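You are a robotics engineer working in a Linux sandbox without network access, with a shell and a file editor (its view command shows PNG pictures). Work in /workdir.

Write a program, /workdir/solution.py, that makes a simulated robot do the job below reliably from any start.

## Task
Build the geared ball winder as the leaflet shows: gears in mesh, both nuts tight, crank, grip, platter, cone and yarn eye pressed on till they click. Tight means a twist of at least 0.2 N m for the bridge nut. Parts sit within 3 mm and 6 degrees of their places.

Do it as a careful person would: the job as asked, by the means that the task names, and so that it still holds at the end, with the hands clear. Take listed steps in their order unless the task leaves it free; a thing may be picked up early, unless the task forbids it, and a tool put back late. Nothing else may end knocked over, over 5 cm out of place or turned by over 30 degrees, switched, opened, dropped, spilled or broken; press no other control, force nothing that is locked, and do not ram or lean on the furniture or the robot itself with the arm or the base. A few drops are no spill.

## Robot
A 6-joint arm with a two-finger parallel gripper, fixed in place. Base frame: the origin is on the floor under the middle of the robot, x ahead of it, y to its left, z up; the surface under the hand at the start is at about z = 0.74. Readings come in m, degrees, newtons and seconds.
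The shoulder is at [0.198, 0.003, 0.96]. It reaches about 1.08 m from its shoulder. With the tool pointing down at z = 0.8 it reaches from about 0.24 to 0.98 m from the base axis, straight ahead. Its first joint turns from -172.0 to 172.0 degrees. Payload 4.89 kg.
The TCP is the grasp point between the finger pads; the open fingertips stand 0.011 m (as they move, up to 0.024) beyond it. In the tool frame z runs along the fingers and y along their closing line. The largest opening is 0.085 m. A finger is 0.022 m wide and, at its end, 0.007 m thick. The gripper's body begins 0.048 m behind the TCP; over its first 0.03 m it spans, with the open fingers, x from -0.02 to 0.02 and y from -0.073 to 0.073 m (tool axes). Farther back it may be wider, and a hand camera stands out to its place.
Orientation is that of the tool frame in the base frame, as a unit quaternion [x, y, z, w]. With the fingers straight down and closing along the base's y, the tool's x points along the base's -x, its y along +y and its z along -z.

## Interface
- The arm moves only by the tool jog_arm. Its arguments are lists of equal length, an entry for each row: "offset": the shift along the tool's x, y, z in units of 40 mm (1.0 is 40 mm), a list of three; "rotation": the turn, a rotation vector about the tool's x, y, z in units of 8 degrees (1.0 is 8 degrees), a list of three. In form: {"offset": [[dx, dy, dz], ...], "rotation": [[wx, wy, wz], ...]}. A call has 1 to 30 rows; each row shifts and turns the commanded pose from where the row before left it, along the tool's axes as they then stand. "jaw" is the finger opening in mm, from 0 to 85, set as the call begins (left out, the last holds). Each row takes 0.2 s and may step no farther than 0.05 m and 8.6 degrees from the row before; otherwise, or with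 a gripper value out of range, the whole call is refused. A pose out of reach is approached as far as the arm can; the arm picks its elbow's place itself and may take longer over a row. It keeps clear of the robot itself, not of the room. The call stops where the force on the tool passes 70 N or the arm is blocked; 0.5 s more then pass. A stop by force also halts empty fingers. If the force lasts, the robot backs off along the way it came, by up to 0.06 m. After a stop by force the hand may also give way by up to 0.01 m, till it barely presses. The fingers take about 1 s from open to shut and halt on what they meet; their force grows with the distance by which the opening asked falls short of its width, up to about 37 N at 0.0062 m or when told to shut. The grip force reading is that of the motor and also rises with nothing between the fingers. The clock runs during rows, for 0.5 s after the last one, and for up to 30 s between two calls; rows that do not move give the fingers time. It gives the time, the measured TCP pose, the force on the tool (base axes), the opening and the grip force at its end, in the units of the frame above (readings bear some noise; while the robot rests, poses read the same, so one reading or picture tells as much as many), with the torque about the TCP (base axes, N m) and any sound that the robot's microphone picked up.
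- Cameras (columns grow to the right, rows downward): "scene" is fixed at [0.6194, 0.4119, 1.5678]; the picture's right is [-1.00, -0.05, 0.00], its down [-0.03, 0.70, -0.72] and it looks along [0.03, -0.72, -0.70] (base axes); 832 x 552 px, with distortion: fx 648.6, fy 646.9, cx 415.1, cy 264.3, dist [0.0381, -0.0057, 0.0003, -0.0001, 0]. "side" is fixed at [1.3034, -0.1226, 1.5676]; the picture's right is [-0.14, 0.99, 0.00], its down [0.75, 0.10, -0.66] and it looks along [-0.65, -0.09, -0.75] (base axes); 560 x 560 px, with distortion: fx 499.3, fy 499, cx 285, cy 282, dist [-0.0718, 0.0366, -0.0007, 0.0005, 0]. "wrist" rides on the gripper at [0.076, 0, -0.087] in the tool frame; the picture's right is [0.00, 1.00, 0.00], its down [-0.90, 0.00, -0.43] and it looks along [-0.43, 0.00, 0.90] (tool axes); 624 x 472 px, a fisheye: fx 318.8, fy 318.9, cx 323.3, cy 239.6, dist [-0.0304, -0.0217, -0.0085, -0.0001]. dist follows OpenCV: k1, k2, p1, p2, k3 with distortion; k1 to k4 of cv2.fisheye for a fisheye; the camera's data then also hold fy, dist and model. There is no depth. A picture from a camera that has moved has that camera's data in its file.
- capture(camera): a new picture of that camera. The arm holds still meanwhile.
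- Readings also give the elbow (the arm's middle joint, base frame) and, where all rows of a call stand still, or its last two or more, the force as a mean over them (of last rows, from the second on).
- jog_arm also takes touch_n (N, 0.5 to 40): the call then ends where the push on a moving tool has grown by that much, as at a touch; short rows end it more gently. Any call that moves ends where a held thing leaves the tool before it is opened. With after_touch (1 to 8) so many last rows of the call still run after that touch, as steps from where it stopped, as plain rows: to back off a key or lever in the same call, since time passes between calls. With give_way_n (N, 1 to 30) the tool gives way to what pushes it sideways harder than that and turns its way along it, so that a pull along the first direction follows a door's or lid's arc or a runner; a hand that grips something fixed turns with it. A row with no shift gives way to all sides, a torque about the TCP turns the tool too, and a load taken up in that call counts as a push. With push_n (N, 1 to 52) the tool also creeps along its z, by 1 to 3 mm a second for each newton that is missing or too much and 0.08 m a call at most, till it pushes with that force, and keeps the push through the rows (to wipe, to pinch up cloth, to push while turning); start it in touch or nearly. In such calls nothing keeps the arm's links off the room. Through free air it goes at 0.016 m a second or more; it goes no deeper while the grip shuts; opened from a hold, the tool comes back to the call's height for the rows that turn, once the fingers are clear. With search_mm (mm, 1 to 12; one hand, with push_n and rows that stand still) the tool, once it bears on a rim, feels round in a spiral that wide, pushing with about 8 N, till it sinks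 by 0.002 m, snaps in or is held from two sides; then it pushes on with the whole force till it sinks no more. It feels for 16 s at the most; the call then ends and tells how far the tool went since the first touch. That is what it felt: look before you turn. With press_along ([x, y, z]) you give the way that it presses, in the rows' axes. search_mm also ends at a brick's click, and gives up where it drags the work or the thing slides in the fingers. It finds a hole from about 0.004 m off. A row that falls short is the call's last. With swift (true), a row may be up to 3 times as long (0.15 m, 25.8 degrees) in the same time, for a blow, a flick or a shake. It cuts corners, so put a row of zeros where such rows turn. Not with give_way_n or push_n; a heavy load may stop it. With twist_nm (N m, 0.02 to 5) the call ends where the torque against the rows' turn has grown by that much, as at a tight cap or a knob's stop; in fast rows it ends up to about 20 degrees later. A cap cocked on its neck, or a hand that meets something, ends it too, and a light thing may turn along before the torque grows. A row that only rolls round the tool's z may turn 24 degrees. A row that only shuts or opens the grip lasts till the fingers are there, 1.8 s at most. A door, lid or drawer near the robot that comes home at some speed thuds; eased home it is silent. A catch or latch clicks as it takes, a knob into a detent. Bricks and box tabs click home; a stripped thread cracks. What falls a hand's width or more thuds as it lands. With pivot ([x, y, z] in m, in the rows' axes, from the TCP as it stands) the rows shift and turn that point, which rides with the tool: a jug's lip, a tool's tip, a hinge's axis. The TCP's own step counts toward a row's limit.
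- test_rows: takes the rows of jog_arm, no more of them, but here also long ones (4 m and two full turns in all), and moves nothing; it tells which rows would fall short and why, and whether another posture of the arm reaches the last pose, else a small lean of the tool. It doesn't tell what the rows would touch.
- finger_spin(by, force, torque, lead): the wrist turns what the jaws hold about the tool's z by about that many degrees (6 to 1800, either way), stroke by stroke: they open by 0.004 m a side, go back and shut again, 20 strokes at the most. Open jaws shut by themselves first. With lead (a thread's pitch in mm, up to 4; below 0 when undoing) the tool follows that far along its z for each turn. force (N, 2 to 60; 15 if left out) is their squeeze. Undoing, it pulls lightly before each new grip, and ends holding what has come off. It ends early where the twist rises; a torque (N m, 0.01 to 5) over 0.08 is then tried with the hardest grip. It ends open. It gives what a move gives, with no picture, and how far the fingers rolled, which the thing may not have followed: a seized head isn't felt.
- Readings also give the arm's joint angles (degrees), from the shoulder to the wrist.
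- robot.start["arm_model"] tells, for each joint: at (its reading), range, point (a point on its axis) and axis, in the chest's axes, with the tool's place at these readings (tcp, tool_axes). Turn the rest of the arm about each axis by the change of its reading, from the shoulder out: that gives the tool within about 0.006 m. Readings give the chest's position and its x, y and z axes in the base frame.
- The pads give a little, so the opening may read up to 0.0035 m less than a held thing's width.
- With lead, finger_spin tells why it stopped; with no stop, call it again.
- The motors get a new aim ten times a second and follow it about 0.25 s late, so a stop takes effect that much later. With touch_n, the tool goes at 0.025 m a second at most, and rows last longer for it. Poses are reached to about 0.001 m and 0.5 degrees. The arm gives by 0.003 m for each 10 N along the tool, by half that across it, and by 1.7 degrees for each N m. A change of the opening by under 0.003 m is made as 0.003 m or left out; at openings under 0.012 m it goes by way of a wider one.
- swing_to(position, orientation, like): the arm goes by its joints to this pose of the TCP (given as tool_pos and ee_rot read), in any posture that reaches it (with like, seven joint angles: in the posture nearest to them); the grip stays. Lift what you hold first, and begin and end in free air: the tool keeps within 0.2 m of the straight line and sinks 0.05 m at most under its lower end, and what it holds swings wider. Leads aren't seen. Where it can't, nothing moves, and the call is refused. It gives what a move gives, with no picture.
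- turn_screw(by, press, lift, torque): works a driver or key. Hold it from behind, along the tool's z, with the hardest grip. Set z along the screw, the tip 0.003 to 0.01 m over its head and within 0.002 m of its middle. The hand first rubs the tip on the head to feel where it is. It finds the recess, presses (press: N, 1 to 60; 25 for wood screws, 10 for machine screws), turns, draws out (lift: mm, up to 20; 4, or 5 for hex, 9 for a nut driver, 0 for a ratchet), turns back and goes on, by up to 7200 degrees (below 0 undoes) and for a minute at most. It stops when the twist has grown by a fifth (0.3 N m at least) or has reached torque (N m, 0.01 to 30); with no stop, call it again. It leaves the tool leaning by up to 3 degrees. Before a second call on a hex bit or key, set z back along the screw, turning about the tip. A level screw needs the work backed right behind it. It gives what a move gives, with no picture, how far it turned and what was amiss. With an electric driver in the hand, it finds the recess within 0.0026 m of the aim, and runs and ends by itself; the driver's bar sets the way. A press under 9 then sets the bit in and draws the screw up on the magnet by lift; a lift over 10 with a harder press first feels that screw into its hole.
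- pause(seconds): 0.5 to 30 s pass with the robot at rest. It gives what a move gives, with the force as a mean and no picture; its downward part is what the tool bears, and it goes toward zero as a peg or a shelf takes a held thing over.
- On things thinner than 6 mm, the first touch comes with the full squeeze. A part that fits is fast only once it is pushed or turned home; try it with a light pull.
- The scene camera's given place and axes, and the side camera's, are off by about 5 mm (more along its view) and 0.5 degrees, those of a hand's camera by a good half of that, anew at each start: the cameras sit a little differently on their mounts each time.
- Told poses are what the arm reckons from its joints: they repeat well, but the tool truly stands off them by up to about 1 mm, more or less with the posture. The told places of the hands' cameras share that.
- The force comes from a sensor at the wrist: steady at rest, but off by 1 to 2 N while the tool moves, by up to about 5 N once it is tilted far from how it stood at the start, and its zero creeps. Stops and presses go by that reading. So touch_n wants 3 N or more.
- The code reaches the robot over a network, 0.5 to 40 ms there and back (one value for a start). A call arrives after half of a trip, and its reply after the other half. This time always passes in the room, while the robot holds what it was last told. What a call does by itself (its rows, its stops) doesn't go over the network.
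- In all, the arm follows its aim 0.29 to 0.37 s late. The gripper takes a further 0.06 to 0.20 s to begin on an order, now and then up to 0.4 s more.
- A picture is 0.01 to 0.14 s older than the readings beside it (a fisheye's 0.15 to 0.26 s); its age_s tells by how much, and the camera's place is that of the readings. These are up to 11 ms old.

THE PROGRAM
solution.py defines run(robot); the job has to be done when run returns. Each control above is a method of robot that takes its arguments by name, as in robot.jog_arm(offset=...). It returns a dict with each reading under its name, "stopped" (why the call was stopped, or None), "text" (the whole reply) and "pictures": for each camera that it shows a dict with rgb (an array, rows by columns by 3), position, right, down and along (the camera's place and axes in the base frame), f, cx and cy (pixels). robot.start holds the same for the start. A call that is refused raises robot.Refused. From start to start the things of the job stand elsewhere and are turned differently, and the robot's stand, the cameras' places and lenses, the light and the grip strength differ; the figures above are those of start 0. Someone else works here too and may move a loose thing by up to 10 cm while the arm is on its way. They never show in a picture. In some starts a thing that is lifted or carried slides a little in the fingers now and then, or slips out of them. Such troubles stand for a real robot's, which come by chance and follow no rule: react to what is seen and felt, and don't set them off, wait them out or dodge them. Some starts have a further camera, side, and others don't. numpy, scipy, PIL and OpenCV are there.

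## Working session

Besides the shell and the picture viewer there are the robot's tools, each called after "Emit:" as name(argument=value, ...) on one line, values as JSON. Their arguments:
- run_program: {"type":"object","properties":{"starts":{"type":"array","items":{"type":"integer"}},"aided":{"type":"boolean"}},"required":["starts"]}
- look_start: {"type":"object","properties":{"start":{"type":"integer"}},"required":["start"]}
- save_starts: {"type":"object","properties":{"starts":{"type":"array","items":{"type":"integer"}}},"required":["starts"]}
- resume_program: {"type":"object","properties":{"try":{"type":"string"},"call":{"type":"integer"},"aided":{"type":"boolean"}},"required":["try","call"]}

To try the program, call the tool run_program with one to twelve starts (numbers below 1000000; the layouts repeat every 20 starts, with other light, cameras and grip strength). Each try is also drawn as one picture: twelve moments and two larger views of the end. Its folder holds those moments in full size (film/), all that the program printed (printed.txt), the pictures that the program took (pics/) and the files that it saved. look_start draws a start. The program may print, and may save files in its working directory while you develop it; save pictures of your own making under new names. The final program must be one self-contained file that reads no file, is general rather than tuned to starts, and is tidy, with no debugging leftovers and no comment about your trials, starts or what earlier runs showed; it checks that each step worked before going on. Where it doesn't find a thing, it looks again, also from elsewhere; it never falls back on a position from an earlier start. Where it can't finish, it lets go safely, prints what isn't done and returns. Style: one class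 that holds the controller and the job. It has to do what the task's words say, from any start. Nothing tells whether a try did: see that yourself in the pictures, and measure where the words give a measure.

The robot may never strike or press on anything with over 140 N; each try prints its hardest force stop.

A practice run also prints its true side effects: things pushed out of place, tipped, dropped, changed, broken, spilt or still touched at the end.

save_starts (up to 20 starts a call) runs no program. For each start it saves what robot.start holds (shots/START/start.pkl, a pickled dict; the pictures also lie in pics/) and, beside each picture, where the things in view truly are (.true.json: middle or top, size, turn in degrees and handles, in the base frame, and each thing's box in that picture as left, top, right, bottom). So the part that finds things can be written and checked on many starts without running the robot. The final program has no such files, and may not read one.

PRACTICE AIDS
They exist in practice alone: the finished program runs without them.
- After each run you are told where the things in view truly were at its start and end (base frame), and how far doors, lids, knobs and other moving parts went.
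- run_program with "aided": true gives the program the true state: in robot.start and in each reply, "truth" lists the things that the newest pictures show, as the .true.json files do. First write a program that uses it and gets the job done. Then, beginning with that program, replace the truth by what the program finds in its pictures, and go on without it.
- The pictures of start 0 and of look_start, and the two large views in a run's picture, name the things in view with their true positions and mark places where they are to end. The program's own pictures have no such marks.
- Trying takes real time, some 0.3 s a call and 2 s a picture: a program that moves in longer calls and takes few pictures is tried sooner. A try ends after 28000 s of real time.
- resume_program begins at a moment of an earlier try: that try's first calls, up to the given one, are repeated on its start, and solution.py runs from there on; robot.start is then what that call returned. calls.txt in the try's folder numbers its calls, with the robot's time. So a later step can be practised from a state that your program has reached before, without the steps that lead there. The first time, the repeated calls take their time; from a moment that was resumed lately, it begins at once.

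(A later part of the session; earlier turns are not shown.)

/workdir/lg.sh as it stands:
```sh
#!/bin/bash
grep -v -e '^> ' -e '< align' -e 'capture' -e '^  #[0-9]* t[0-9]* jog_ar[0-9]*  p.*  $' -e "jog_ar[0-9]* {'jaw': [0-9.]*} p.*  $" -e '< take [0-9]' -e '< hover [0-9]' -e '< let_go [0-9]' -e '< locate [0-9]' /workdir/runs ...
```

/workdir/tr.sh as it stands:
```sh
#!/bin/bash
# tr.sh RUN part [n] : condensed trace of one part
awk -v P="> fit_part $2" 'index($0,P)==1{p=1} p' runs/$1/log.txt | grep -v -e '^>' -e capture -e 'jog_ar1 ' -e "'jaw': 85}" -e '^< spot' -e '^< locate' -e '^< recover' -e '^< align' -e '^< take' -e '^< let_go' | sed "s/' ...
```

```bash
cd /workdir && cat src/b_kit.py src/c_see.py
```

```text
# ---------------------------------------------------------------- the hand and the kit

CAMERA = shift(76, 0, -87) @ turn(Y, -25.5)
MAT, TABLE = -21.0, -29.0                      # heights from the top of the winder's base
LARGE_PIN, MIDDLE_PIN, SMALL_PIN = (-59.8, 0), (9.85, 0), (52.45, 0)
STUDS = (9.85, 56), (9.85, -56)
PILLAR_HOLE = 103, -54
PILLAR_STAND = 400, 65, MAT + 2
CRANK_PIN = 52, 0
CONE_LEAN = shift(z=21.4) @ turn(Y, 11)
WASHER = 1.8
SLACK = {"loose": 2.0, "press": 3.0, "thread": 7.5}     # how far over its seat a part may stop that is not fast yet
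SEEN = 0.5                                     # the agreement from which a part counts as seen

# Each part's colour as logarithms against the mat's: its hue (red and blue against green) in the shade and in glare,
# how far the hue may stray, and its brightness.
TINTS = {
    "large gear": ((1.65, 0.05), (0.85, 0.2), 0.15, 0.1),
    "small gear": ((-0.25, 0.85), (0.12, 0.58), 0.12, 0.15),
    "middle gear": ((0.6, -1.9), (0.45, -0.35), 0.13, 0.43),
    "spacer": ((0.31, 0.2), (0.24, 0.24), 0.08, 0.93),
    "bridge": ((0.31, 0.2), (0.24, 0.24), 0.09, 1.0),
    "nut": ((0.25, 0.15), (0.35, 0.25), 0.11, -0.3),
    "platter": ((-0.35, 0.13), (-0.08, 0.14), 0.07, 0.33),
    "crank": ((0.25, 0.29), (0.3, 0.27), 0.08, 0.25),
    "cone": ((0.33, 0.2), (0.26, 0.25), 0.08, 1.07),
    "grip": ((0.7, -0.32), (0.6, -0.17), 0.055, 0.5),
    "pillar": ((0.5, -0.1), (0.26, 0.25), 0.09, 0.25),
    "eye": ((1.2, -0.65), (0.88, -0.02), 0.15, 0.27),
    "base": ((0.35, 0.14), (0.34, 0.11), 0.03, 0.8),
    "mat or table": ((0, 0), (0.5, -0.07), 0.08, 0.3),
}


def tip_reach(gap):
    """How far the fingertips stand beyond the TCP at this opening."""
    return np.sqrt(57.5 ** 2 - (gap / 2 - 5.5) ** 2) - 32.8


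@lru_cache(maxsize=None)
def hand_solid(gap, camera=True):
    tip, side = tip_reach(gap), gap / 2
    finger = [block((-11, 11), (side, side + 7.5), (tip - 38, tip)),
              np.vstack([block((-8, 8), (side + 7, side + 10), (tip - 14,)),
                         block((-9, 9), (side + 1, side + 16), (tip - 38, tip - 50))]),
              np.vstack([block((-19.5, 19.5), (side + 2, side + 27), (tip - 41, tip - 50)),
                         block((-19.5, 19.5), (8, min(73, side + 52)), (-62, -88))])]
    body = [block((-20, 20), (-40, 40), (-48, -80)), lathe((40, -76), (40, -200), sides=12),
            block((-58, -30), (-17, 17), (-72, -118))]
    if camera:
        body += [block((30, 85), (-10, 10), (-100, -125)), carried(CAMERA, block((-15, 15), (-15, 15), (-32, 2)))]
    return solid(finger + [carried(turn(Z, 180), piece) for piece in finger] + body, spacing=6)


def pinch(body, tips):
    """What the pads meet on a body, with the middle of the fingertips at this pose in its frame: the width, its
    middle, and how far inside their edges the pads touch (0 unless they touch opposite each other)."""
    x, y, z = carried(inverse(tips), body.points).T
    inside = np.minimum(11 - np.abs(x), -z)
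    x, y, inside = x[inside > -1.5], y[inside > -1.5], inside[inside > -1.5]
    if not len(y):
        return 0.0, 0.0, 0.0
    one, other, width = y < y.min() + 0.5, y > y.max() - 0.5, np.ptp(y)
    opposite = max(x[one].min() - x[other].max(), x[other].min() - x[one].max()) < 0.08 * width
    return width, y.min() + width / 2, opposite * min(inside[one].max(), inside[other].max())


def base_solid():
    pieces = [block((-120, 120), (-72, 72), (MAT + 2, 0))]
    for place, height in (LARGE_PIN, 32), (MIDDLE_PIN, 22.5), (SMALL_PIN, 32):
        pieces += [peg(10.1, 0, WASHER, at=place), peg(4, WASHER, height, 1, at=place)]
    pieces += [lathe((3, 0), (3, 36), (1.8, 39), at=place) for place in STUDS]
    return solid(pieces, [(*PILLAR_HOLE, 0, 6.25, 1)], spacing=2)


def leaflet_corners(margin):
    """The corners of the leaflet's face and of its stand's back, about where they are in the base's frame; farther
    out by the margin."""
    side = 205 + margin
    return np.array([(x, y, z) for foot, top in ((157 - margin, 311 - margin), (340 + margin, 340 + margin))
                     for x, y, z in ((-side, foot, TABLE), (side, foot, TABLE), (side, top, 237), (-side, top, 237))])


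def surroundings():
    """The kit board, the table, the pillar's stand and the room that the leaflet may take, in the base's frame."""
    return {"board": solid([block((-440, 440), (-220, 130), (TABLE - 40, MAT))], spacing=40),
            "table": solid([block((-900, 900), (-400, 600), (TABLE - 40, TABLE))], spacing=400),
            "stand": solid([block((-16, 16), (-16, 16), (0, 16)) + PILLAR_STAND], spacing=3),
            "leaflet": solid([leaflet_corners(50) + (0, 20, 0)], spacing=20)}


def gear_pieces(teeth):
    pitch = 1.5 * teeth
    tooth = np.vstack([block((pitch + r,), (-w, w), (0, 12)) for r, w in ((-4.1, 2.05), (0, 1.85), (2.3, 0.8))])
    return [lathe((pitch - 3.6, 0), (pitch - 3.6, 12), sides=60)] + around(tooth, teeth)


def nut_solid():
    flutes = [carried(turn(Z, a), lathe((13.7, 5), (13.7, 16), sides=6)) for a in (0, 30)]
    holes = (0, 0, 16, 3.1, 1), (0, 0, 0, 3.1, -1)
    return solid([lathe((12.8, 5), (12.8, 16), sides=24), *flutes, peg(7, 0, 5)], holes)


def crank_solid():
    arm = np.vstack([block((0,), (-8.5, 8.5), (0, 10)), peg(8.5, 0, 10, at=CRANK_PIN)])
    return solid([peg(15, 0, 16, 1.7), arm, peg(3.9, 10, 26, 1, at=CRANK_PIN)], [(0, 0, 0, 8.2, -1)])


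def cone_solid():
    return solid([peg(23, 0, 24.3, 3), carried(CONE_LEAN, lathe((20.1, 0), (16.6, 55.2))),
                  carried(CONE_LEAN, lathe((16.6, 55.2), (17.6, 60.2), (15.2, 63.8)))], [(0, 0, 0, 13.3, -1)])


def eye_solid():
    link = np.vstack([carried(turn(Y, a) @ shift(7.9), lathe((2.05, 0), sides=12)) for a in (0, 22.5)])
    ring = [carried(shift(z=24.1) @ turn(Y, 22.5 * k), link) for k in range(16)]
    return solid([peg(9, 0, 14.2)] + ring, [(0, 0, 0, 4.2, -1)])


def kit_solids():
    bore = [(0, 0, 0, 4.4, -1)]
    bridge_holes = [(0, y, z, r, side) for y, r in ((-56, 3.4), (0, 4.5), (56, 3.4)) for z, side in ((0, -1), (8, 1))]
    return {
        "large gear": solid(gear_pieces(30) + [peg(13, 12, 26), peg(8, 26, 36, 0.7)], bore),
        "small gear": solid(gear_pieces(12) + [peg(11, 12, 26), peg(6.5, 26, 36, 0.7)], bore),
        "middle gear": solid(gear_pieces(16), bore + [(0, 0, 12, 4.4, 1)]),
        "spacer": solid([peg(8.75, 0, 14.6)], [(0, 0, 0, 3.3, -1), (0, 0, 14.6, 3.3, 1)]),
        "bridge": solid([block((-27, 27), (-69, 69), (0, 8))], bridge_holes),
        "nut": nut_solid(),
        "platter": solid([lathe((40, 0), (40, 5), sides=60), peg(13, 5, 21, 0.7)], [(0, 0, 0, 6.7, -1)]),
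        "crank": crank_solid(),
        "cone": cone_solid(),
        "grip": solid([lathe((9.5, 0), (13.1, 28), (11, 35), (6, 38))], [(0, 0, 0, 4.2, -1)]),
        "pillar": solid([peg(6, 0, 75), peg(4, 75, 85, 1)]),
        "pillar's head": solid([peg(6, 73, 75), peg(4, 75, 85, 1)]),
        "eye": eye_solid(),
    }



# ---------------------------------------------------------------- finding parts

def resting_turns(body, period, reversible):
    """The ways in which a body can lie on a flat top: upright first, then toppled or overturned."""
    tilts, turns = np.arange(0, 181), [np.eye(4)]
    for roll in range(0, int(period) if period > 30 else 1, 45):
        x, _, z = carried(turn(Z, roll), body.corners - body.middle).T
        height = (np.outer(np.sin(np.radians(tilts)), x) - np.outer(np.cos(np.radians(tilts)), z)).max(axis=1)
        for tilt in tilts[60:91 if reversible else None]:
            if height[tilt] == height[tilt - 12:tilt + 13].min() and (tilt < 160 or roll == 0):
                turns.append(turn(Y, tilt) @ turn(Z, roll))
    return turns


def kit_parts():
    """The loose parts, in the leaflet's order.

    period: the turn after which the part looks the same (0 if it is round)
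    seat, lead, joint: its place on the base, how far it slides down to there, and what holds it
    width, tips: what the fingers close on from above, and where their tips then are
    headings: the ways that the tool's x may point in that grasp
    rounds: the middle, axis and width of round stretches, by which it is taken when that grasp cannot be had
    flats: the same for pairs of faces, with the axis through both
    head: what shows of it when it stands, if the rest mirrors the mat
    """
    bodies = kit_solids()

    def part(name, period, seat, lead, joint, width, tips, headings=range(0, 360, 15), rounds=None, flats=()):
        body = bodies[name]
        foot = body.corners[body.corners[:, 2] < 0.1]
        return Record(name=name, body=body, tint=TINTS[name], period=period, seat=seat, lead=lead, joint=joint,
                      width=width, tips=np.array(tips, float), headings=headings, flats=flats,
                      head=bodies.get(f"{name}'s head"),
                      rounds=[(np.add(tips[0], 5 * Z), Z, width)] if rounds is None else rounds,
                      rests=resting_turns(body, period, name in ("middle gear", "spacer", "bridge")),
                      tipping=heading((body.middle[2], foot[:, 1].max())), toppled=name in ("cone", "grip", "eye"),
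                      pose=None, doubtful=False, fast=joint == "loose", placed=False)

    def rim(radius, thickness):
        return [(point, Z, thickness) for point in lathe((radius, thickness / 2), sides=8)]

    crank_seat = shift(*LARGE_PIN, WASHER + 26) @ turn(Z, 180)
    return [
        part("large gear", 12, shift(*LARGE_PIN, WASHER), 30, "loose", 26, [(0, 0, 14)], flats=rim(36, 12)),
        part("small gear", 30, shift(*SMALL_PIN, WASHER), 30, "loose", 22, [(0, 0, 14)], flats=[(18 * Z, Z, 36)]),
        part("middle gear", 22.5, shift(*MIDDLE_PIN, WASHER) @ turn(Z, 11.25), 21, "loose", 52, [(0, 0, 2.5)],
             np.arange(11.25, 360, 22.5), flats=rim(15, 12)),
        *(part("spacer", 0, shift(*stud), 39, "loose", 18, [(0, 0, 4)], flats=[(7 * Z, Z, 15)]) for stud in STUDS),
        part("bridge", 180, shift(*MIDDLE_PIN, 14.6), 24, "loose", 54, [(0, y, 1.2) for y in (-29, 29, -45, 45)],
             (90, 270), [], [((0, y, 4), X, 54) for y in (-45, 0, 45)]
             + [(point, Z, 8) for point in block((-17, 17), (-55, 0, 55), (4,))]),
        *(part("nut", 30, shift(*stud, 22.6), 17, "thread", 27, [(0, 0, 5)], range(0, 360, 30), flats=[(8 * Z, Z, 16)])
          for stud in STUDS),
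        part("platter", 0, shift(*SMALL_PIN, WASHER + 26), 10, "press", 26, [(0, 0, 7)], flats=rim(30, 5)),
        part("crank", 360, crank_seat, 10, "press", 30, [(0, 0, 3)], (0, 180, 20, 160, 200, 340),
             flats=[((36, 0, 6), Y, 17), ((23, 0, 5), X, 76), (8 * Z, Z, 16), ((32, 0, 5), Z, 10)]),
        part("cone", 360, shift(*SMALL_PIN, WASHER + 31), 16, "press", 37, [(9.6, 0, 60)], (0, 180),
             [(carried(CONE_LEAN, 22 * Z), CONE_LEAN[:3, 2], 40), (13 * Z, Z, 46)]),
        part("grip", 0, crank_seat @ shift(*CRANK_PIN, 10), 16, "press", 26, [(0, 0, 17)],
             rounds=[(24 * Z, Z, 26)], flats=[(19 * Z, Z, 38)]),
        part("pillar", 0, shift(*PILLAR_HOLE, -16), 16, "loose", 12, [(0, 0, 45)],
             rounds=[(height * Z, Z, 12) for height in (50, 65)]),
        part("eye", 180, shift(*PILLAR_HOLE, 59), 10, "press", 18, [(0, 0, 3)], (35, 145, 215, 325),
             [(10 * Z, Z, 18)], [(17 * Z, Z, 34)]),
    ]


def tint_picture(view, mat):
    """Gives the view its tints against the mat's colour, which it returns; the given one serves if it shows none."""
    logs = np.log(cv2.GaussianBlur(view.rgb, (0, 0), 0.8) + 6)
    red, green, blue = np.moveaxis(logs, 2, 0)
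    on_mat = (green > red + 0.1) & (red > blue - 0.05) & (green > 3.3)
    if on_mat.mean() > 0.03:
        mat = np.median(logs[on_mat], axis=0)
    red, green, blue = np.moveaxis(logs - np.float32(mat), 2, 0)
    view.tints = np.dstack([red - green, blue - green, (red + green + blue) / 3])
    return mat


def likeness(tints, tint):
    """How well picture tints agree with a part's, from 0 to 1."""
    deep, pale, spread, brightness = tint
    way, off = np.float32(pale) - np.float32(deep), tints[..., :2] - np.float32(deep)
    off = off - way * np.clip(off @ way / (way @ way), 0, 1)[..., None]
    return np.exp(-0.5 * (np.sum(off * off, axis=-1) / spread ** 2 + ((tints[..., 2] - brightness) / 0.45) ** 2))


def face_mask(view, corners):
    """The pixels that a flat face with these corners covers."""
    rim = np.vstack([np.linspace(a, b, 30) for a, b in zip(corners, np.roll(corners, 1, axis=0))])
    return cv2.fillPoly(np.zeros(view.rgb.shape[:2], np.uint8), [np.int32(project(view, rim))], 1) > 0


def blank_out(view, base, leaflet):
    """Gives the bare base and the leaflet's face the mat's tint in the view, so that white parts stand out."""
    top, foot = (face_mask(view, carried(base, [(-121, -73, z), (121, -73, z), (121, 73, z), (-121, 73, z)]))
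                 for z in (0, MAT))
    view.tints[(top | foot) & (likeness(view.tints, TINTS["base"]) > 0.12) | face_mask(view, leaflet)] = 0


def patch_around(view, point, radius, cells=48):
    """A square patch of the picture that holds a ball about the point."""
    half = 1.15 * radius * view.focal[0] / max(length(point - view.pose[:3, 3]), 1.5 * radius)
    corner, scale = project(view, point) - half, 2 * half / (cells - 1)
    return Record(corner=corner, scale=scale, cells=cells,
                  pixels=corner + scale * np.dstack(np.mgrid[:cells, :cells][::-1]))


def silhouette(view, body, pose, patch):
    mask = np.zeros((patch.cells, patch.cells), np.uint8)
    cells = np.int32((project(view, carried(pose, body.corners)) - patch.corner) / patch.scale * 8)
    for piece in np.split(cells, np.cumsum([len(piece) for piece in body.pieces[:-1]])):
        cv2.fillConvexPoly(mask, cv2.convexHull(piece), 1, cv2.LINE_8, 3)
    return mask


def contrast_weights(mask):
    """Weights that take the mean just outside a silhouette from the mean inside it."""
    ring = cv2.dilate(mask, np.ones((5, 5), np.uint8)) - mask
    return np.float32(mask / max(1, mask.sum()) - ring / max(1, ring.sum()))


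def tint_contrast(views, part, pose):
    """How much better the views show the part's tint inside its silhouette than about it."""
    total = 0.0
    for view in views:
        patch = patch_around(view, carried(pose, part.body.middle), part.body.radius + 3)
        weights = contrast_weights(silhouette(view, part.body, pose, patch))
        total += np.sum(weights * likeness(sample(view.tints, patch.pixels), part.tint))
    return total


def along_sight(views, view, part, pose):
    """The pose moved along the view's line of sight to where all the views show the part's tint best."""
    sight = view.pose[:3, 3] - carried(pose, part.body.middle)
    return max((shift(*sight * rise / sight[2]) @ pose for rise in range(-20, 85, 4)),
               key=lambda moved: tint_contrast(views, part, moved))


def tint_fit(views, part, pose):
    """Shifts and tips the pose in ever finer steps till its silhouettes best cover the part's tint."""
    best, ways = tint_contrast(views, part, pose), np.diag([4, 4, 4, 14, 14, 14])
    for size in 1.0, 0.5, 0.25:
        for _ in range(6):
            middle = shift(*carried(pose, part.body.middle))
            tries = [nudged(middle, size * step) @ inverse(middle) @ pose for step in (*ways, *-ways)]
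            score, better = max(((tint_contrast(views, part, other), other) for other in tries), key=first_of)
            if score <= best:
                break
            best, pose = score, better
    return pose


def telling_bodies(part, pose):
    return [part.body, part.head] if part.head and pose[2, 2] > 0.99 else [part.body]


def agreement(views, body, tint, pose):
    """How well the pictures bear out the body at this pose, from 0 to 1: by its contour, by its tint within that,
    by the want of its tint about it, and by how much of it they show."""
    within, about, area, kernel = [], [], 0, np.ones((5, 5), np.uint8)
    for view in views:
        patch = patch_around(view, carried(pose, body.middle), 1.15 * body.radius)
        shown = in_picture(view, patch.pixels) & (silhouette(view, *view.covers[0], patch) == 0)
        mask, tinted = silhouette(view, body, pose, patch), likeness(sample(view.tints, patch.pixels), tint)
        within += list(tinted[shown & (mask > 0)])
        about += list(tinted[shown & (cv2.dilate(mask, kernel, iterations=2) > cv2.dilate(mask, kernel))])
        area += mask.sum() / len(views)
    if min(len(within), len(about)) < 25:
        return 0.0
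    shares = np.minimum(1.0, [np.mean(within) / 0.5, 1.25 - np.mean(about), len(within) / area / 0.7])
    return edge_support(views, body, pose) * shares.prod()


def open_sight(view, points, radius=0.0):
    """How well the wrist camera sees these points: 0 outside its picture or down where the fingers show."""
    local = carried(inverse(view.pose), points)
    pixels, distance = to_pixels(view, local), np.linalg.norm(local, axis=-1)
    clear = (pixels[..., 1] - view.centre[1]) / view.focal[1] + 0.7 * radius / distance < 0.2
    return (in_picture(view, pixels, 15) & clear) * (local[..., 2] / distance * 250 / distance) ** 2


def best_views(views, point, radius):
    """The view that shows a ball about the point best, and up to two more that show it well."""
    ranked = sorted(views, key=lambda view: -open_sight(view, point, radius) - open_sight(view, point) / 2)
    return ranked[:1] + [view for view in ranked[1:3] if open_sight(view, point) > 0.3]


def tint_peaks(views, part, grid, count):
    """The points of a level grid about which the views show a patch of the part's tint and size."""
    spacing = length(grid[0, 1] - grid[0, 0])
    total, weight = 0, 0.05
    for view in views:
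        sight = open_sight(view, grid)
        total = total + sight * likeness(sample(view.tints, project(view, grid)), part.tint)
        weight = weight + sight
    spread = np.sort(np.ptp(part.body.corners, axis=0))[1] / spacing / 3.5
    tinted = np.float32(total / weight)
    score = cv2.GaussianBlur(tinted, (0, 0), spread) - 0.8 * cv2.GaussianBlur(tinted, (0, 0), 2.5 * spread)
    peaks = np.argwhere((score == cv2.dilate(score, np.ones((2 * int(2 * spread) + 1,) * 2))) & (score > 0.06))
    return [grid[tuple(peak)] for peak in sorted(peaks, key=lambda peak: -score[tuple(peak)])[:count]]


def tint_matches(view, part, rests, seed, floor, count):
    """Resting poses near the seed whose silhouettes best match the part's tint there, the best upright among them."""
    body, found = part.body, []
    patch, wide = patch_around(view, seed, body.radius + 6), patch_around(view, seed, (body.radius + 6) * 79 / 47, 80)
    tinted = likeness(sample(view.tints, wide.pixels), part.tint)
    slopes = np.column_stack([project(view, seed + axis) - project(view, seed) for axis in (X, Y)])
    for rest in rests:
        period = max(part.period, 1) if abs(rest[2, 2]) > 0.999 else 360
        for angle in np.arange(0, period, np.clip(400 / body.radius, 3, 15)):
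            pose = turn(Z, angle) @ rest
            pose[:3, 3] = *(seed - carried(pose, body.middle))[:2], floor - lowest(body, pose)
            weights = contrast_weights(silhouette(view, body, pose, patch))
            _, best, _, place = cv2.minMaxLoc(cv2.matchTemplate(tinted, weights, cv2.TM_CCORR))
            found.append((best, shift(*np.linalg.solve(slopes, np.subtract(place, 16) * patch.scale)) @ pose))
    found.sort(key=first_of, reverse=True)
    chosen = []
    for score, pose in found[:1] + [match for match in found if match[1][2, 2] > 0.999][:1] + found:
        if score > 0.1 and len(chosen) < count and all(turned_from(part, pose, other) > 40 for other in chosen):
            chosen.append(pose)
    return chosen


def turned_from(part, pose, other):
    """The angle between two poses of a part, as far as its shape shows it."""
    step = inverse(other) @ pose
    twist = heading([step[0, 0] + step[1, 1], step[1, 0] - step[0, 1]])
    return max(angle_between(step[:3, 2], Z), abs(wrapped(twist, part.period)) if part.period else 0)
```

```bash
cd /workdir && cat src/h_turn.py; ./tr.sh 031_start69 pillar 75
```

```text
    # ------------------------------------------------------------ standing toppled parts up

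    def clutter(self, tool, width):
        """The share of the hand's lower end that no close view shows to be free, with bare mat or table behind it."""
        points = carried(tool, hand_solid(min(85, width + 11)).points)
        points = points[points[:, 2] < self.floor(tool[:3, 3]) + 50]
        shown, free = np.zeros((2, len(points)), bool)
        for view in self.close_ups if len(points) else ():
            pixels = project(view, points)
            inside = in_picture(view, pixels)
            shown |= inside
            free |= inside & (likeness(sample(view.tints, pixels[None])[0], TINTS["mat or table"]) > 0.1)
        return np.sum(shown & ~free) / (len(points) + 10)

    @staticmethod
    def handles(part):
        """Where the fingers may close on a part as it lies: the middle, the closing line and the width."""
        for middle, axis, width in part.rounds:
            axis = part.pose[:3, :3] @ axis
            for across in [np.cross(axis, Z)] if abs(axis[2]) < 0.97 else map(level, range(0, 360, 30)):
                yield carried(part.pose, middle), unit(across), width
        for (middle, axis, width), sign in itertools.product(part.flats, (1, -1)):
            across = sign * part.pose[:3, :3] @ axis
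            if abs(across[2]) < 0.9:
                yield carried(part.pose, middle), across, width

    def side_grasps(self, part, leans):
        """Grasps on the handles of a part that lean toward its top end, each with a cost; the cheapest first."""
        into, grasps = inverse(part.pose), []
        for (centre, across, width), lean in itertools.product(self.handles(part), leans):
            steepest = frame(centre, across * across[2] - Z, np.cross(Z, across))
            floor = self.floor(centre) + 1.3 + (width / 2 + 10) * abs(across[2])
            for offset in np.arange(-7.5, 7.6, 1.5):
                middle = steepest @ turn(Y, -lean) @ shift(offset)
                deepest = min(10.0, (middle[2, 3] - 11 * abs(middle[2, 0]) - floor) / -middle[2, 2])
                for depth in np.arange(deepest, 1.5, -2.5):
                    met, aside, hold = pinch(part.body, into @ middle @ shift(z=depth))
                    if width - 4 < met < width + 0.8 and hold > 2.4:
                        for side in 0, 180:
                            tool = middle @ shift(0, aside, depth - tip_reach(met)) @ turn(Z, side)
                            cost = 40 / min(hold, 8) + 0.3 * abs(offset) + 0.15 * abs(lean - leans[0])
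                            cost += 6 * max(0, -tool[2, 0]) + 6 * abs(across[2]) + 40 * self.clutter(tool, round(met))
                            cost += 3 * (abs(across @ part.pose[:3, 2]) > 0.9)
                            grasps.append(Record(tool=into @ tool, width=round(met), cost=cost))
        return sorted(grasps, key=lambda grasp: grasp.cost)

    def things_about(self, part):
        """The winder and all else that stands on the table, as (body, pose)s."""
        things = [(self.base_body, self.base)] + [(self.room[name], self.board) for name in ("stand", "leaflet")]
        return things + [(other.body, other.pose) for other in self.others(part)]

    def free_places(self, part):
        """Places on the mat that are well clear of other things; first those near the part and far from the front."""
        places = carried(self.board, [(x, y, MAT) for x in range(-280, 361, 40) for y in (-155, -110, -60, -10)])
        for body, pose in self.things_about(part):
            places = places[piece_distances(body, carried(inverse(pose), places)).min(axis=1) > part.body.radius + 28]
        return sorted(places, key=lambda place: length(place - part.pose[:3, 3]) - 0.6 * place @ self.board[:3, 1])

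    def setting_down(self, part, grasp, rest, places):
        """A pose on one of the places, turned as the rest, in which the part can be let go from this grasp."""
        rest = shift(*-carried(rest, part.body.middle) * (1, 1, 0) - lowest(part.body, rest) * Z) @ rest
        for place in places[:8]:
            poses = [shift(*place) @ turn(Z, angle) @ rest for angle in range(0, 360, 30)]
            for pose in sorted(poses, key=lambda pose: self.handy(pose @ grasp.tool))[:7]:
                if self.room_for_hand(part, pose, grasp) >= min(85, grasp.width + 16):
                    return pose
        return None

    def first_plan(self, part, options, places):
        """The first of these (grasp, rest)s that can be carried out, as a grasp, its opening and a pose to end in."""
        openings = {}
        for grasp, rest in options:
            tool, floor = rest @ grasp.tool, lowest(part.body, rest)
            if (angle_between(tool[:3, 2], -Z) > 72 or lowest(hand_solid(grasp.width), tool) < floor + 1.25
                    or lowest(hand_solid(min(85, grasp.width + 16)), tool) < floor + 0.1):
                continue
            if id(grasp) not in openings:
                clear = distance_between(hand_solid(grasp.width + 4), grasp.tool, part.body, np.eye(4), 1.0) > 0
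                openings[id(grasp)] = clear and self.opening_for(part, grasp)
            goal = self.setting_down(part, grasp, rest, places) if openings[id(grasp)] else None
            if goal is not None:
                return grasp, openings[id(grasp)], goal
        return None

    def righting(self, part):
        """A plan that brings a toppled part upright, or so nearly that it drops upright; else, if it is overturned,
        one that gives it a quarter turn."""
        tilt, options = angle_between(part.pose[:3, 2], Z), []
        for grasp in self.side_grasps(part, (45, 50, 40, 55, 35, 60, 30, 20, 0)):
            approach, up = grasp.tool[:3, 2], part.pose[2, :3]
            for share in 0, 0.2, 0.4, 0.55, 0.66:
                options.append((grasp.cost + 15 * share, grasp, turn(unit(np.cross(Z, approach)), share * part.tipping)))
                if tilt > 135 and angle_between(approach, -up) > 15:
                    on_side = part.pose @ turn(unit(np.cross(up, approach)), tilt - 90 - 30 * share)
                    options.append((grasp.cost + 15 * share + 30, grasp, on_side))
        return self.first_plan(part, [option[1:] for option in sorted(options, key=first_of)], self.free_places(part))

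    def freeing(self, part):
        """A plan that lays a part down as it is, away from where it is hard to get at."""
        places = [place for place in self.free_places(part) if length(place - part.pose[:3, 3]) > 60]
        grasps = self.side_grasps(part, (0, 15, -15, 30, -30, 45, -45))
        return self.first_plan(part, [(grasp, part.pose) for grasp in grasps], places)

    def room_about(self, part, pose):
        return min(distance_between(part.body, pose, *thing, 30.0) for thing in self.things_about(part))

    def shoves(self, part):
        """Straight strokes of the shut fingertips that push a part toward more room, the most promising first."""
        middle, room = carried(part.pose, part.body.middle), min(0.0, self.room_about(part, part.pose))
        gains = [([self.room_about(part, shift(*far * level(angle)) @ part.pose) for far in (8, 20, 35)], angle)
                 for angle in range(0, 360, 30) if self.on_board(middle + 50 * level(angle))]
        for rooms, angle in sorted(gains, key=lambda gain: -sum(gain[0])):
            way = frame(middle, Z, level(angle))
            x, y, z = carried(inverse(way) @ part.pose, part.body.points).T
            for aside, height, roll in itertools.product((0, 12, -12, 30, -30), np.arange(z.min(), z.max() - 3, 3),
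                                                         range(0, 360, 90)):
                met = (np.abs(y - aside) < 7) & (z > height + 2)
                if min(rooms) > room - 1 and met.any():
                    tips = way @ shift(x[met].min() - (11 if roll % 180 else 15), aside, height)
                    start = tips @ turn(Z, roll) @ turn(X, 180) @ shift(z=-tip_reach(0))
                    yield start, shift(*38 * level(angle)) @ start

    def shove(self, part):
        """Pushes a part that cannot be grasped to where there is more room. Tells whether there was a way to."""
        hand = hand_solid(0)
        for start, end in self.shoves(part):
            if (self.clearance([(hand, start)], far=2.0) > 1.5 and self.reachable(start)
                    and self.clearance([(hand, pose) for pose in self.line(start, end, 10)], part, 2.0) > 1.5):
                self.travel(shift(z=50) @ start)
                self.set_jaw(0)
                if not self.move(start, 4, touch_n=5):
                    self.move(end, 4, touch_n=5)
                part.pose = shift(*(self.aim - start)[:2, 3]) @ part.pose
                self.move(shift(z=50) @ nudged(self.aim, 0.08 * difference(end, start)), 10)
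                return True
        return False

    def set_down(self, goal):
        """Carries the held part low over the mat, and sets it down in the given pose."""
        self.follow(self.clear_route(shift(z=12) @ goal @ self.grasp.tool, MAT + 14))
        self.check_hand(self.look())
        self.move(shift(z=6) @ goal @ self.grasp.tool)
        self.move(shift(z=-9) @ self.aim, 1.5, touch_n=3)
        self.let_go()

    def put_aside(self):
        """Sets the held part down on a free place of the mat as it is, or else on whatever is under it."""
        part = self.held
        part.pose = self.held_pose()
        goal = self.setting_down(part, self.grasp, part.pose, self.free_places(part))
        if goal is not None:
            self.set_down(goal)
        else:
            self.move(shift(z=self.board[2, 3] + TABLE - lowest(part.body, part.pose)) @ self.aim, 5, touch_n=4)
            self.let_go()
< confirm 41s True 0.69 [400.62  64.35 -18.93] tilt0.0 yaw130.7  
< top_grasp 0s 28 
  #492 t1094 j8 {'jaw': 28} p[400.9  64.8  88.6] F[-0.8 -0.5  0.1] g27.7   
  #496 t1099 j10 {'touch_n': 7} p[400.   64.   51.1] F[-0.7 -0.3  0.1] g27.7   
  #497 t1101 j7 {'jaw': 0} p[400.   63.9  51.2] F[-0.9 -0.4  0.2] g11.5   
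< close_on 6s  sup 0.69 0.55
  #498 t1103 j7 {'touch_n': 8} p[400.   64.2  81. ] F[-0.5 -0.7 -1.2] g11.5   
< check_hand 9s in_hand [ 0.35 -0.65 70.06] axis[-0.01  0.01 -1.  ] x120.0 sup 0.47  n65 
  #502 t1114 j30  p[154.4 -33.4 101.3] F[-1.2 -0.7 -0.8] g11.5   
  #503 t1116 j8  p[103.2 -52.4  83.4] F[-2.1  0.2 18.5] g11.5   
< check_hand 5s in_hand [-1.19 -0.27 69.94] axis[-0.03 -0.01 -1.  ] x120.0 sup 0.61  n33 
< check_hand 13s in_hand [-49.01   1.62  69.12] axis[ 0.6  -0.03 -0.8 ] x111.9 sup 0.77  n97 
  #513 t1129 j18  p[104.5 -53.   80.7] F[-0.4 -0.1 -0.7] g11.5   
< check_hand 8s in_hand [-56.34   1.83  57.33] axis[ 0.65 -0.04 -0.76] x110.3 sup 0.72  n65 
< check_hand 5s in_hand [-56.36   1.87  57.39] axis[ 0.65 -0.04 -0.76] x110.3 sup 0.71  n33 
< hover RAISED RuntimeError('the pillar could not be lined up with its place') []
  #522 t1137 j2  p[ 97.1 -55.3  85.5] F[-0.8 -0.7 -1.4] g11.5   
< check_hand 8s in_hand [-56.35   0.78  57.54] axis[ 0.65 -0.02 -0.76] x111.4 sup 0.65  n65 
< hover 15s  
  #533 t1146 j10 {'touch_n': 6} p[ 98.1 -55.8  62.9] F[-0.3 -0.2 -0.6] g11.5   
< insert 1s over -1.5 [103.35 -54.34 -17.46] tilt0.1 yaw89.8 
  #536 t1148 j3 {'jaw': 19.0} p[ 98.1 -55.8  62.9] F[-0.2 -0.2 -0.4] g19.6   
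  #537 t1149 j4  p[121.  -43.1  93.5] F[-0.3 -0.3 -0.9] g19.6   
< check_seat 3s doubt True off [-0.2 -0.3  0.9] turned 0.3 [102.78 -54.28 -15.09] tilt0.3 yaw89.8  sup 0.40 0.38 0.35 0.36 0.35
< confirm 49s False 0.00 [102.78 -54.28 -15.09] tilt0.3 yaw89.8  
< confirm 7s True 0.70 [118.95 -14.09  -0.  ] tilt0.0 yaw134.8  
< top_grasp 0s 28 
  #569 t1200 j10 {'jaw': 28} p[119.4 -14.  107. ] F[-0.6 -0.3  0. ] g28.0   
< close_on RAISED RuntimeError('the pillar is not where it was') ['0.12', '0.17']
  #572 t1202 j2  p[119.4 -14.1 107.1] F[-0.6 -0.3 -0. ] g28.0   
  #573 t1203 j3  p[119.2 -14.4 127.6] F[-0.8 -0.7 -0.4] g28.0   
< confirm 31s True 0.50 [ 42.66 124.47  -9.92] tilt84.7 yaw-126.0  
< righting 6s 19 leans 45 40 cost 5.0 [-200.02   -9.72  -21.18] tilt0.0 yaw134.8 
  #587 t1230 j11 {'jaw': 19} p[ 79.   17.8 145. ] F[ 1.5 -1.2  1.2] g36.4 stopped in row 5: the force on the tool passed its limit at 104 N 
< close_on RAISED RuntimeError('the arm was stopped on its way (stopped in row 5: the force on the tool passed its limit at 104 N (the readi
  #588 t1231 j2  p[ 78.6  19.3 142.6] F[-1.  -0.7 -0. ] g45.1  {'stops so far': '1, the hardest at 104 N'} 
  #589 t1232 j2  p[ 77.8  18.3 162.5] F[-1.4 -0.5 -0.6] g45.1  {'stops so far': '1, the hardest at 104 N'} 
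< confirm 48s True 0.56 [125.88 133.39 -27.11] tilt85.0 yaw-99.0  
< freeing 8s None 
< righting 4s None 
  #599 t1273 j4  p[ 27.3 135.2  56.3] F[-1.  -0.3  0. ] g85.1  {'stops so far': '1, the hardest at 104 N'} 
  #600 t1277 j8 {'jaw': 0.0} p[ 27.3 135.2  56.4] F[-0.8 -0.2  0. ] g0.0  {'stops so far': '1, the hardest at 104 N'} 
  #601 t1280 j13 {'touch_n': 5} p[ 27.1 135.4   6.6] F[-0.6 -0.4  0.2] g0.0  {'stops so far': '1, the hardest at 104 N'} 
  #602 t1283 j10 {'touch_n': 5} p[ 64.4 125.8   7.5] F[-0.7 -0.5 -0.2] g0.0  {'stops so far': '1, the hardest at 104 N'} 
  #603 t1284 j6  p[ 61.5 126.3  56.8] F[-1.  -0.6 -0.8] g0.0  {'stops so far': '1, the hardest at 104 N'} 
< shove 15s True 
  #604 t1286 j2  p[ 61.5 126.3  56.8] F[-0.9 -0.4 -0.7] g0.0  {'stops so far': '1, the hardest at 104 N'} 
< confirm 37s False 0.00 [162.56 123.43 -27.11] tilt85.0 yaw-99.0  
< confirm 45s False 0.00 [115.8  130.73  -9.7 ] tilt89.8 yaw90.4  
< confirm 52s False 0.00 [-103.67  128.7   -12.66] tilt91.9 yaw95.8  
< confirm 51s False 0.00 [ 70.52 130.7   -9.39] tilt91.0 yaw-88.1  
< confirm 34s True 0.50 [-92.6  133.04 -23.18] tilt89.8 yaw-54.3  
< freeing 4s None 
< righting 2s None 
< shove 2s False 
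  #706 t1554 j2  p[-162.9  129.6   79.5] F[-1.2 -1.   0. ] g85.1  {'stops so far': '1, the hardest at 104 N'} 5s
< confirm 40s False 0.00 [-92.6  133.04 -23.18] tilt89.8 yaw-54.3  
< confirm 37s True 0.55 [ 26.02 132.69 -25.67] tilt89.9 yaw-89.8  
< freeing 1s None 
< righting 0s None 
< shove 3s False 
  #736 t1647 j2  p[139.4 141.  123. ] F[-1.  -0.4  0.4] g85.1  {'stops so far': '1, the hardest at 104 N'} 5s
< confirm 19s True 0.47 [197.42 132.75 -23.26] tilt81.4 yaw-146.5  
< freeing 5s w12 o19 lean 0 cost 7.2 [379.47 -72.87 -15.26] tilt81.4 yaw-86.5 
  #747 t1679 j7 {'jaw': 19} p[133.2 129.8  46.2] F[-0.8 -0.6  0.9] g19.6  {'stops so far': '1, the hardest at 104 N'} 
  #751 t1684 j10 {'touch_n': 7} p[133.2 131.9   8.4] F[-0.9 -0.4  0.7] g19.6  {'stops so far': '1, the hardest at 104 N'} 
  #752 t1686 j7 {'jaw': 0} p[133.2 131.9   8.4] F[-0.9 -0.4  0.6] g0.0  {'stops so far': '1, the hardest at 104 N'} 
  #753 t1688 j4 {'jaw': 19.0} p[133.2 131.9   8.4] F[-0.9 -0.5  0.5] g18.8  {'stops so far': '1, the hardest at 104 N'} 
< close_on RAISED RuntimeError('the pillar was not caught well') ['0.50']
  #755 t1690 j2  p[133.2 132.1  46.3] F[-1.2 -0.4  0.3] g18.8  {'stops so far': '1, the hardest at 104 N'} 
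< confirm 9s False 0.00 [197.2  131.61 -23.32] tilt81.3 yaw-148.7  
< confirm 53s False 0.00 [124.41 130.9   -7.79] tilt91.2 yaw-88.4  
< confirm 55s True 0.50 [128.06 132.27 -22.41] tilt90.6 yaw-40.4  
< freeing 5s None 
< righting 2s None 
```

```bash
cd /workdir && cat t_dev.py | head -150; cat d26.py; cat ov.py; cat s.sh; ls runs/031_start69 | head -30
```

```text
import pickle,time,traceback,json,os,functools
np.set_printoptions(precision=2,suppress=True,linewidth=200)
LOG=open('log.txt','w',buffering=1)
def log(*a): print(*a,file=LOG)
NAMES={'gear bridge':'bridge','bridge spacer':'spacer','bridge nut':'nut','guide pillar':'pillar','winder crank':'crank','crank grip':'grip','cone platter':'platter','winding cone':'cone','yarn eye':'eye'}
TESTS_UNCOUNTED=0; TOOLS=open('tools.txt','w',buffering=1)
class Proxy:
    def __init__(s,r): s.r=r; s.start=r.start; s.Refused=r.Refused; s.n=0; s.b=None; s.truth={}; s.verbose=False
    def __getattr__(s,k):
        def f(**a):
            t0=time.time(); o=getattr(s.r,k)(**a); s.n+=1
            if 'truth' in o: s.truth=o['truth']
            if k=='test_rows':
                s.n-=TESTS_UNCOUNTED
                if 'would fall short' in o: log('  test:',o['would fall short'][:90])
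                return o
            if k=='capture': log(f'  #{s.n} capture'); print(s.n,s.b.gap,*s.b.tool.ravel().round(6),file=TOOLS); return o
            opts={x:(np.round(y,2).tolist() if isinstance(y,list) else y) for x,y in a.items() if x not in('offset','rotation')}
            p=np.multiply(o['tool_pos'],1000)
            if s.b is not None and s.b.base is not None: p=carried(inverse(s.b.base),p)
            extra={x:y for x,y in o.items() if not x.startswith('stopped') and x not in('stopped','text','clock','tool_pos','ee_rot','contact_force','torque','finger_gap','finger_force','joint angles','elbow','chest position','chest axes','pictures','truth','mean force',"joints allow a turn about the tool's z of")}
            log(f"  #{s.n} t{o['clock']:.0f} {k[:6]}{len(a.get('offset',[]))} {opts or ''} p{p.round(1)} F{np.round(o.get('mean force',o['contact_force']),1)} g{o['finger_gap']*1000:.1f}",(o['stopped'] or '')[:150].replace('the force on the tool changed by as much as was asked; the commanded pose now lies on the row','TOUCH'),extra or '',f'{time.time()-t0:.0f}s' if time.time()-t0>3 else '')
            return o
        return f
def rel(b,pose):
    q=inverse(b.base)@pose; return f'{q[:3,3].round(2)} tilt{angle_between(q[:3,2],Z):.1f} yaw{heading(q[:3,0]):.1f}'
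def true_of(b,part,pose=None):
    pose=part.pose if pose is None else pose
    ts=[t for t in b.robot.truth if NAMES.get(t['name'],t['name'])==part.name and 'centre' in t]
    if not ts or pose is None: return ''
    c=carried(pose,part.body.middle); t=min(ts,key=lambda t:length(np.multiply(t['centre'],1000)-c))
    return f"TRUE-belief {(np.multiply(t['centre'],1000)-c).round(1)} tilt{t.get('tilt')} yaw{wrapped(t.get('yaw',0)+135):.0f} z{t.get('foot_top_z')}"
_agree=agreement
def traced(name,after=None):
    f=getattr(WinderBuilder,name)
    @functools.wraps(f)
    def g(self,*a,**k):
        t=time.time(); log(f'> {name}',*[x.name for x in a if isinstance(x,Record) and hasattr(x,'name')])
        try: r=f(self,*a,**k)
        except Exception as e: log(f'< {name} RAISED {e!r}',SUP) if not hasattr(e,'told') else 0; e.told=1; SUP.clear(); raise
        log(f'< {name} {time.time()-t:.0f}s',after(self,r,*a) if after else '',f'sup {" ".join(SUP)}' if SUP else ''); SUP.clear(); return r
    setattr(WinderBuilder,name,g)
def hand_note(b,r,view):
    p=b.held; v=Record(**{**vars(view),'covers':view.covers[:1]}); q=inverse(b.grasp.tool)
    return f'in_hand {q[:3,3].round(2)} axis{q[:3,2].round(3)} x{heading(q[:3,0]):.1f} sup {_es([v],p.body,b.tool@q):.2f} {true_of(b,p,b.tool@q)} n{len(SUP)}{SUP.clear() or ""}'
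TRACE=dict(calibrate=lambda b,r:f'{b.base[:3,3]} {heading(b.base[:3,0]):.2f} {difference(np.eye(4),b.mount)}',
 survey=lambda b,r:''.join(f'\n   {p.name} '+(rel(b,p.pose)+' '+true_of(b,p) if p.pose is not None else 'NONE') for p in b.parts),
 spot=lambda b,r,p,*a:' '.join(f'{x[0]:.2f}' for x in r[:4])+' '+(rel(b,r[0][1]) if r else ''),
 confirm=lambda b,r,p,g:f'{r} {max(agreement(b.close_ups,o,p.tint,p.pose) for o in telling_bodies(p,p.pose)) if r else 0:.2f} {rel(b,p.pose if r else g)} {true_of(b,p,p.pose if r else g)}',
 find_leaflet=lambda b,r:(f'{b.room["leaflet"].corners.min(0)} {b.room["leaflet"].corners.max(0)} best {max(SUP,default=0)}',SUP.clear())[0],locate=None,take=None,check_hand=hand_note,align=lambda b,r,v:f'{b.base[:3,3]} {heading(b.base[:3,0]):.2f}',hover=None,let_go=None,top_grasp=lambda b,r,*a:r and r[1],
 insert=lambda b,r,seat,*a:f'over {b.over(seat):.1f} {rel(b,b.held_pose())}',press_till_click=lambda b,r,p,f:f'{p.fast}',press_from_above=None,put_aside=None,shove=lambda b,r,p:r,
 check_seat=lambda b,r,p,*a:f'doubt {p.doubtful} off {difference(b.seat_of(p),p.pose)[:3].round(1)} turned {turned_from(p,p.pose,b.seat_of(p)):.1f} {rel(b,p.pose)} {true_of(b,p)}',recover=None,close_on=None,
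 true_up=lambda b,r,p:f'{rel(b,p.pose)} {true_of(b,p)}',refit_placed=lambda b,r,v,p:(f'{p.name} {rel(b,p.pose)} {SUP[0]} {max(SUP)} n{len(SUP)}',SUP.clear())[0],
 fit_part=lambda b,r,p:save(b,p.name) or '',
 righting=lambda b,r,p:r and f'{r[1]} leans {angle_between((p.pose@r[0].tool)[:3,2],-Z):.0f} {angle_between((r[2]@r[0].tool)[:3,2],-Z):.0f} cost {r[0].cost:.1f} {rel(b,r[2])}',freeing=lambda b,r,p:r and f'w{r[0].width} o{r[1]} lean {angle_between((p.pose@r[0].tool)[:3,2],-Z):.0f} cost {r[0].cost:.1f} {rel(b,r[2])}')
for k,v in TRACE.items(): traced(k,v)
_jog=WinderBuilder.jog; AIM=open('aim.txt','w',buffering=1)
def jog(self,poses,**o):
    a,k=self.aim,self.aim_readings; r=_jog(self,poses,**o)
    if not r and 'push_n' not in o: print(self.robot.n,k,round(length((poses[-1]-a)[:3,3]),1),*self.tool[:3,3].round(0),*(self.tool-poses[-1])[:3,3].round(2),*(self.aim-poses[-1])[:3,3].round(2),round(length(self.force),1),round(length(difference(self.tool,poses[-1])[3:]),2),file=AIM)
    return r
WinderBuilder.jog=jog
_es=edge_support; SUP=[]
def edge_support(*a,**k):
    import sys
    r=_es(*a,**k); c=sys._getframe(1).f_code.co_name
    if c not in('agreement','<lambda>'): SUP.append(f'{r:.2f}')
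    return r
def save(b,tag):
    st={k:v for k,v in vars(b).items() if k not in('robot','reply','base_body','named','close_ups')}
    st['parts']=[{k:v for k,v in vars(p).items() if k in('pose','placed','toppled','doubtful','fast')} for p in b.parts]; st['held']=None if b.held is None else [p is b.held for p in b.parts].index(True)
    pickle.dump(st,open(f'ck_{b.robot.n}.pkl','wb')); log(f'== checkpoint {b.robot.n} {tag}')
def builder(robot):
    px=Proxy(robot)
    if robot.start.get('clock',0)>0:
        cfg=open('/workdir/resume.txt').read().split(); st=pickle.load(open(f'/workdir/runs/{cfg[0]}/ck_{cfg[1]}.pkl','rb'))
        s0=pickle.load(open('/workdir/shots/0/start.pkl','rb')); px.start=s0; b=WinderBuilder(px); px.n=int(cfg[-1])
        parts,held=st.pop('parts'),st.pop('held'); vars(b).update(st)
        for p,d in zip(b.parts,parts): vars(p).update(d)
        b.held=None if held is None else b.parts[held]; px.b=b; b.read(robot.start)
        if len(cfg)>2: b.lose_aim()
        return b,True
    b=WinderBuilder(px); px.b=b; return b,False
exec(open('/workdir/ov.py').read())
run=sys.argv[1]; ims=[]
for n in map(int,sys.argv[2:]):
    b=ck(run,n); v=cap(run,n,b); ims.append(np.uint8(v.rgb[...,::-1]))
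cv2.imwrite('v/a.png',np.hstack(ims))
"""ov.py run ck part x y z tilt? : overlay helper"""
exec(open('/workdir/dev.py').read())
def ck(run,n=None):
    fs=sorted(glob.glob(f'/workdir/runs/{run}/ck_*.pkl'),key=lambda f:int(f.split('ck_')[1][:-4])); f=fs[-1] if n is None else [f for f in fs if int(f.split('ck_')[1][:-4])<=n][-1]
    st=pickle.load(open(f,'rb')); b=WinderBuilder(Record(start=pickle.load(open('/workdir/shots/0/start.pkl','rb')),test_rows=lambda **k:{}))
    for p,d in zip(b.parts,st.pop('parts')): vars(p).update(d)
    st.pop('held'); st.pop('in_hand',0); vars(b).update(st); b.room=b.room if isinstance(b.room,dict) else dict(zip(('board','table','stand','leaflet'),b.room))
    if 'leaflet' not in st:
        c=b.room['leaflet'].corners; lo=c[c[:,2]<0]; hi=c[c[:,2]>0]; lo=lo[np.argsort(lo[:,1])[:2]]; hi=hi[np.argsort(hi[:,1])[:2]]; b.leaflet=np.vstack([lo[np.argsort(lo[:,0])],hi[np.argsort(-hi[:,0])]])
    return b
def cap(run,n,b,gap=85):
    v=load_view(pic.files(run)[n],b.mount,gap); tint_picture(v,b.mat_colour)
    if os.path.exists(f'/workdir/runs/{run}/tools.txt'):
        r=[l.split() for l in open(f'/workdir/runs/{run}/tools.txt') if l.split()[0]==str(n)][0]
        v.tool=np.array(r[2:],float).reshape(4,4); v.told=v.tool@b.camera; v.pose=v.told@b.mount; v.covers=[(hand_solid(round(float(r[1])),False),v.tool)]
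    blank_out(v,b.base,carried(b.board,b.leaflet))
    return v
def caps_before(run,text,k=2,last=True):
    L=open(f'/workdir/runs/{run}/log.txt').read(); i=L.rindex(text) if last else L.index(text)
    return [int(x) for x in re.findall(r'#(\d+) capture',L[:i])][-k:]
s () 
{ 
    ./lg.sh $1 ${4:-165} | awk -v a=$2 -v b=$3 '/^  #/{n=substr($1,2)+0} n>=a&&n<=b' | sed "s/'press_along': [^]]*]//; s/TRUE-belief/T-b/; s/jog_ar/j/; s/ z\[0.*\]//"
}
aim.txt
calls.txt
ck_103.pkl
ck_124.pkl
ck_144.pkl
ck_164.pkl
ck_184.pkl
ck_208.pkl
ck_236.pkl
ck_260.pkl
ck_285.pkl
ck_309.pkl
ck_418.pkl
ck_482.pkl
ck_83.pkl
film
film.png
log.txt
pics
printed.txt
solution.py
tools.txt
```

```bash
cd /workdir && . ./s.sh; s 031_start69 496 545
```

```text
  #496 t1099 j10 {'touch_n': 7} p[400.   64.   51.1] F[-0.7 -0.3  0.1] g27.7   
< close_on 6s  sup 0.69 0.55
  #498 t1103 j7 {'touch_n': 8} p[400.   64.2  81. ] F[-0.5 -0.7 -1.2] g11.5   
< check_hand 9s in_hand [ 0.35 -0.65 70.06] axis[-0.01  0.01 -1.  ] x120.0 sup 0.47  n65 
< check_hand 5s in_hand [-1.19 -0.27 69.94] axis[-0.03 -0.01 -1.  ] x120.0 sup 0.61  n33 
< check_hand 13s in_hand [-49.01   1.62  69.12] axis[ 0.6  -0.03 -0.8 ] x111.9 sup 0.77  n97 
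< check_hand 8s in_hand [-56.34   1.83  57.33] axis[ 0.65 -0.04 -0.76] x110.3 sup 0.72  n65 
< check_hand 5s in_hand [-56.36   1.87  57.39] axis[ 0.65 -0.04 -0.76] x110.3 sup 0.71  n33 
< hover RAISED RuntimeError('the pillar could not be lined up with its place') []
< recover 1s  
< check_hand 8s in_hand [-56.35   0.78  57.54] axis[ 0.65 -0.02 -0.76] x111.4 sup 0.65  n65 
  #533 t1146 j10 {'touch_n': 6} p[ 98.1 -55.8  62.9] F[-0.3 -0.2 -0.6] g11.5   
< insert 1s over -1.5 [103.35 -54.34 -17.46] tilt0.1 yaw89.8 
< check_seat 3s doubt True off [-0.2 -0.3  0.9] turned 0.3 [102.78 -54.28 -15.09] tilt0.3 yaw89.8  sup 0.40 0.38 0.35 0.36 0.35
< spot 43s 0.37 0.36 0.36 0.22 [ 172.52 -105.38  -19.14] tilt87.4 yaw-97.8 
< confirm 49s False 0.00 [102.78 -54.28 -15.09] tilt0.3 yaw89.8  
< spot 11s 0.56 0.43 0.41 0.38 [ -3.15 121.61  -2.3 ] tilt107.4 yaw5.9 
< spot 1s 0.75 0.10 0.08 0.07 [118.95 -14.09  -0.  ] tilt0.0 yaw134.8 
< confirm 7s True 0.70 [118.95 -14.09  -0.  ] tilt0.0 yaw134.8  
< top_grasp 0s 28 
< close_on RAISED RuntimeError('the pillar is not where it was') ['0.12', '0.17']
< recover 1s  
< spot 27s 0.53 0.34 0.32 0.31 [ 42.66 124.47  -9.92] tilt84.7 yaw-126.0 
< confirm 31s True 0.50 [ 42.66 124.47  -9.92] tilt84.7 yaw-126.0  
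< righting 6s 19 leans 45 40 cost 5.0 [-200.02   -9.72  -21.18] tilt0.0 yaw134.8 
```

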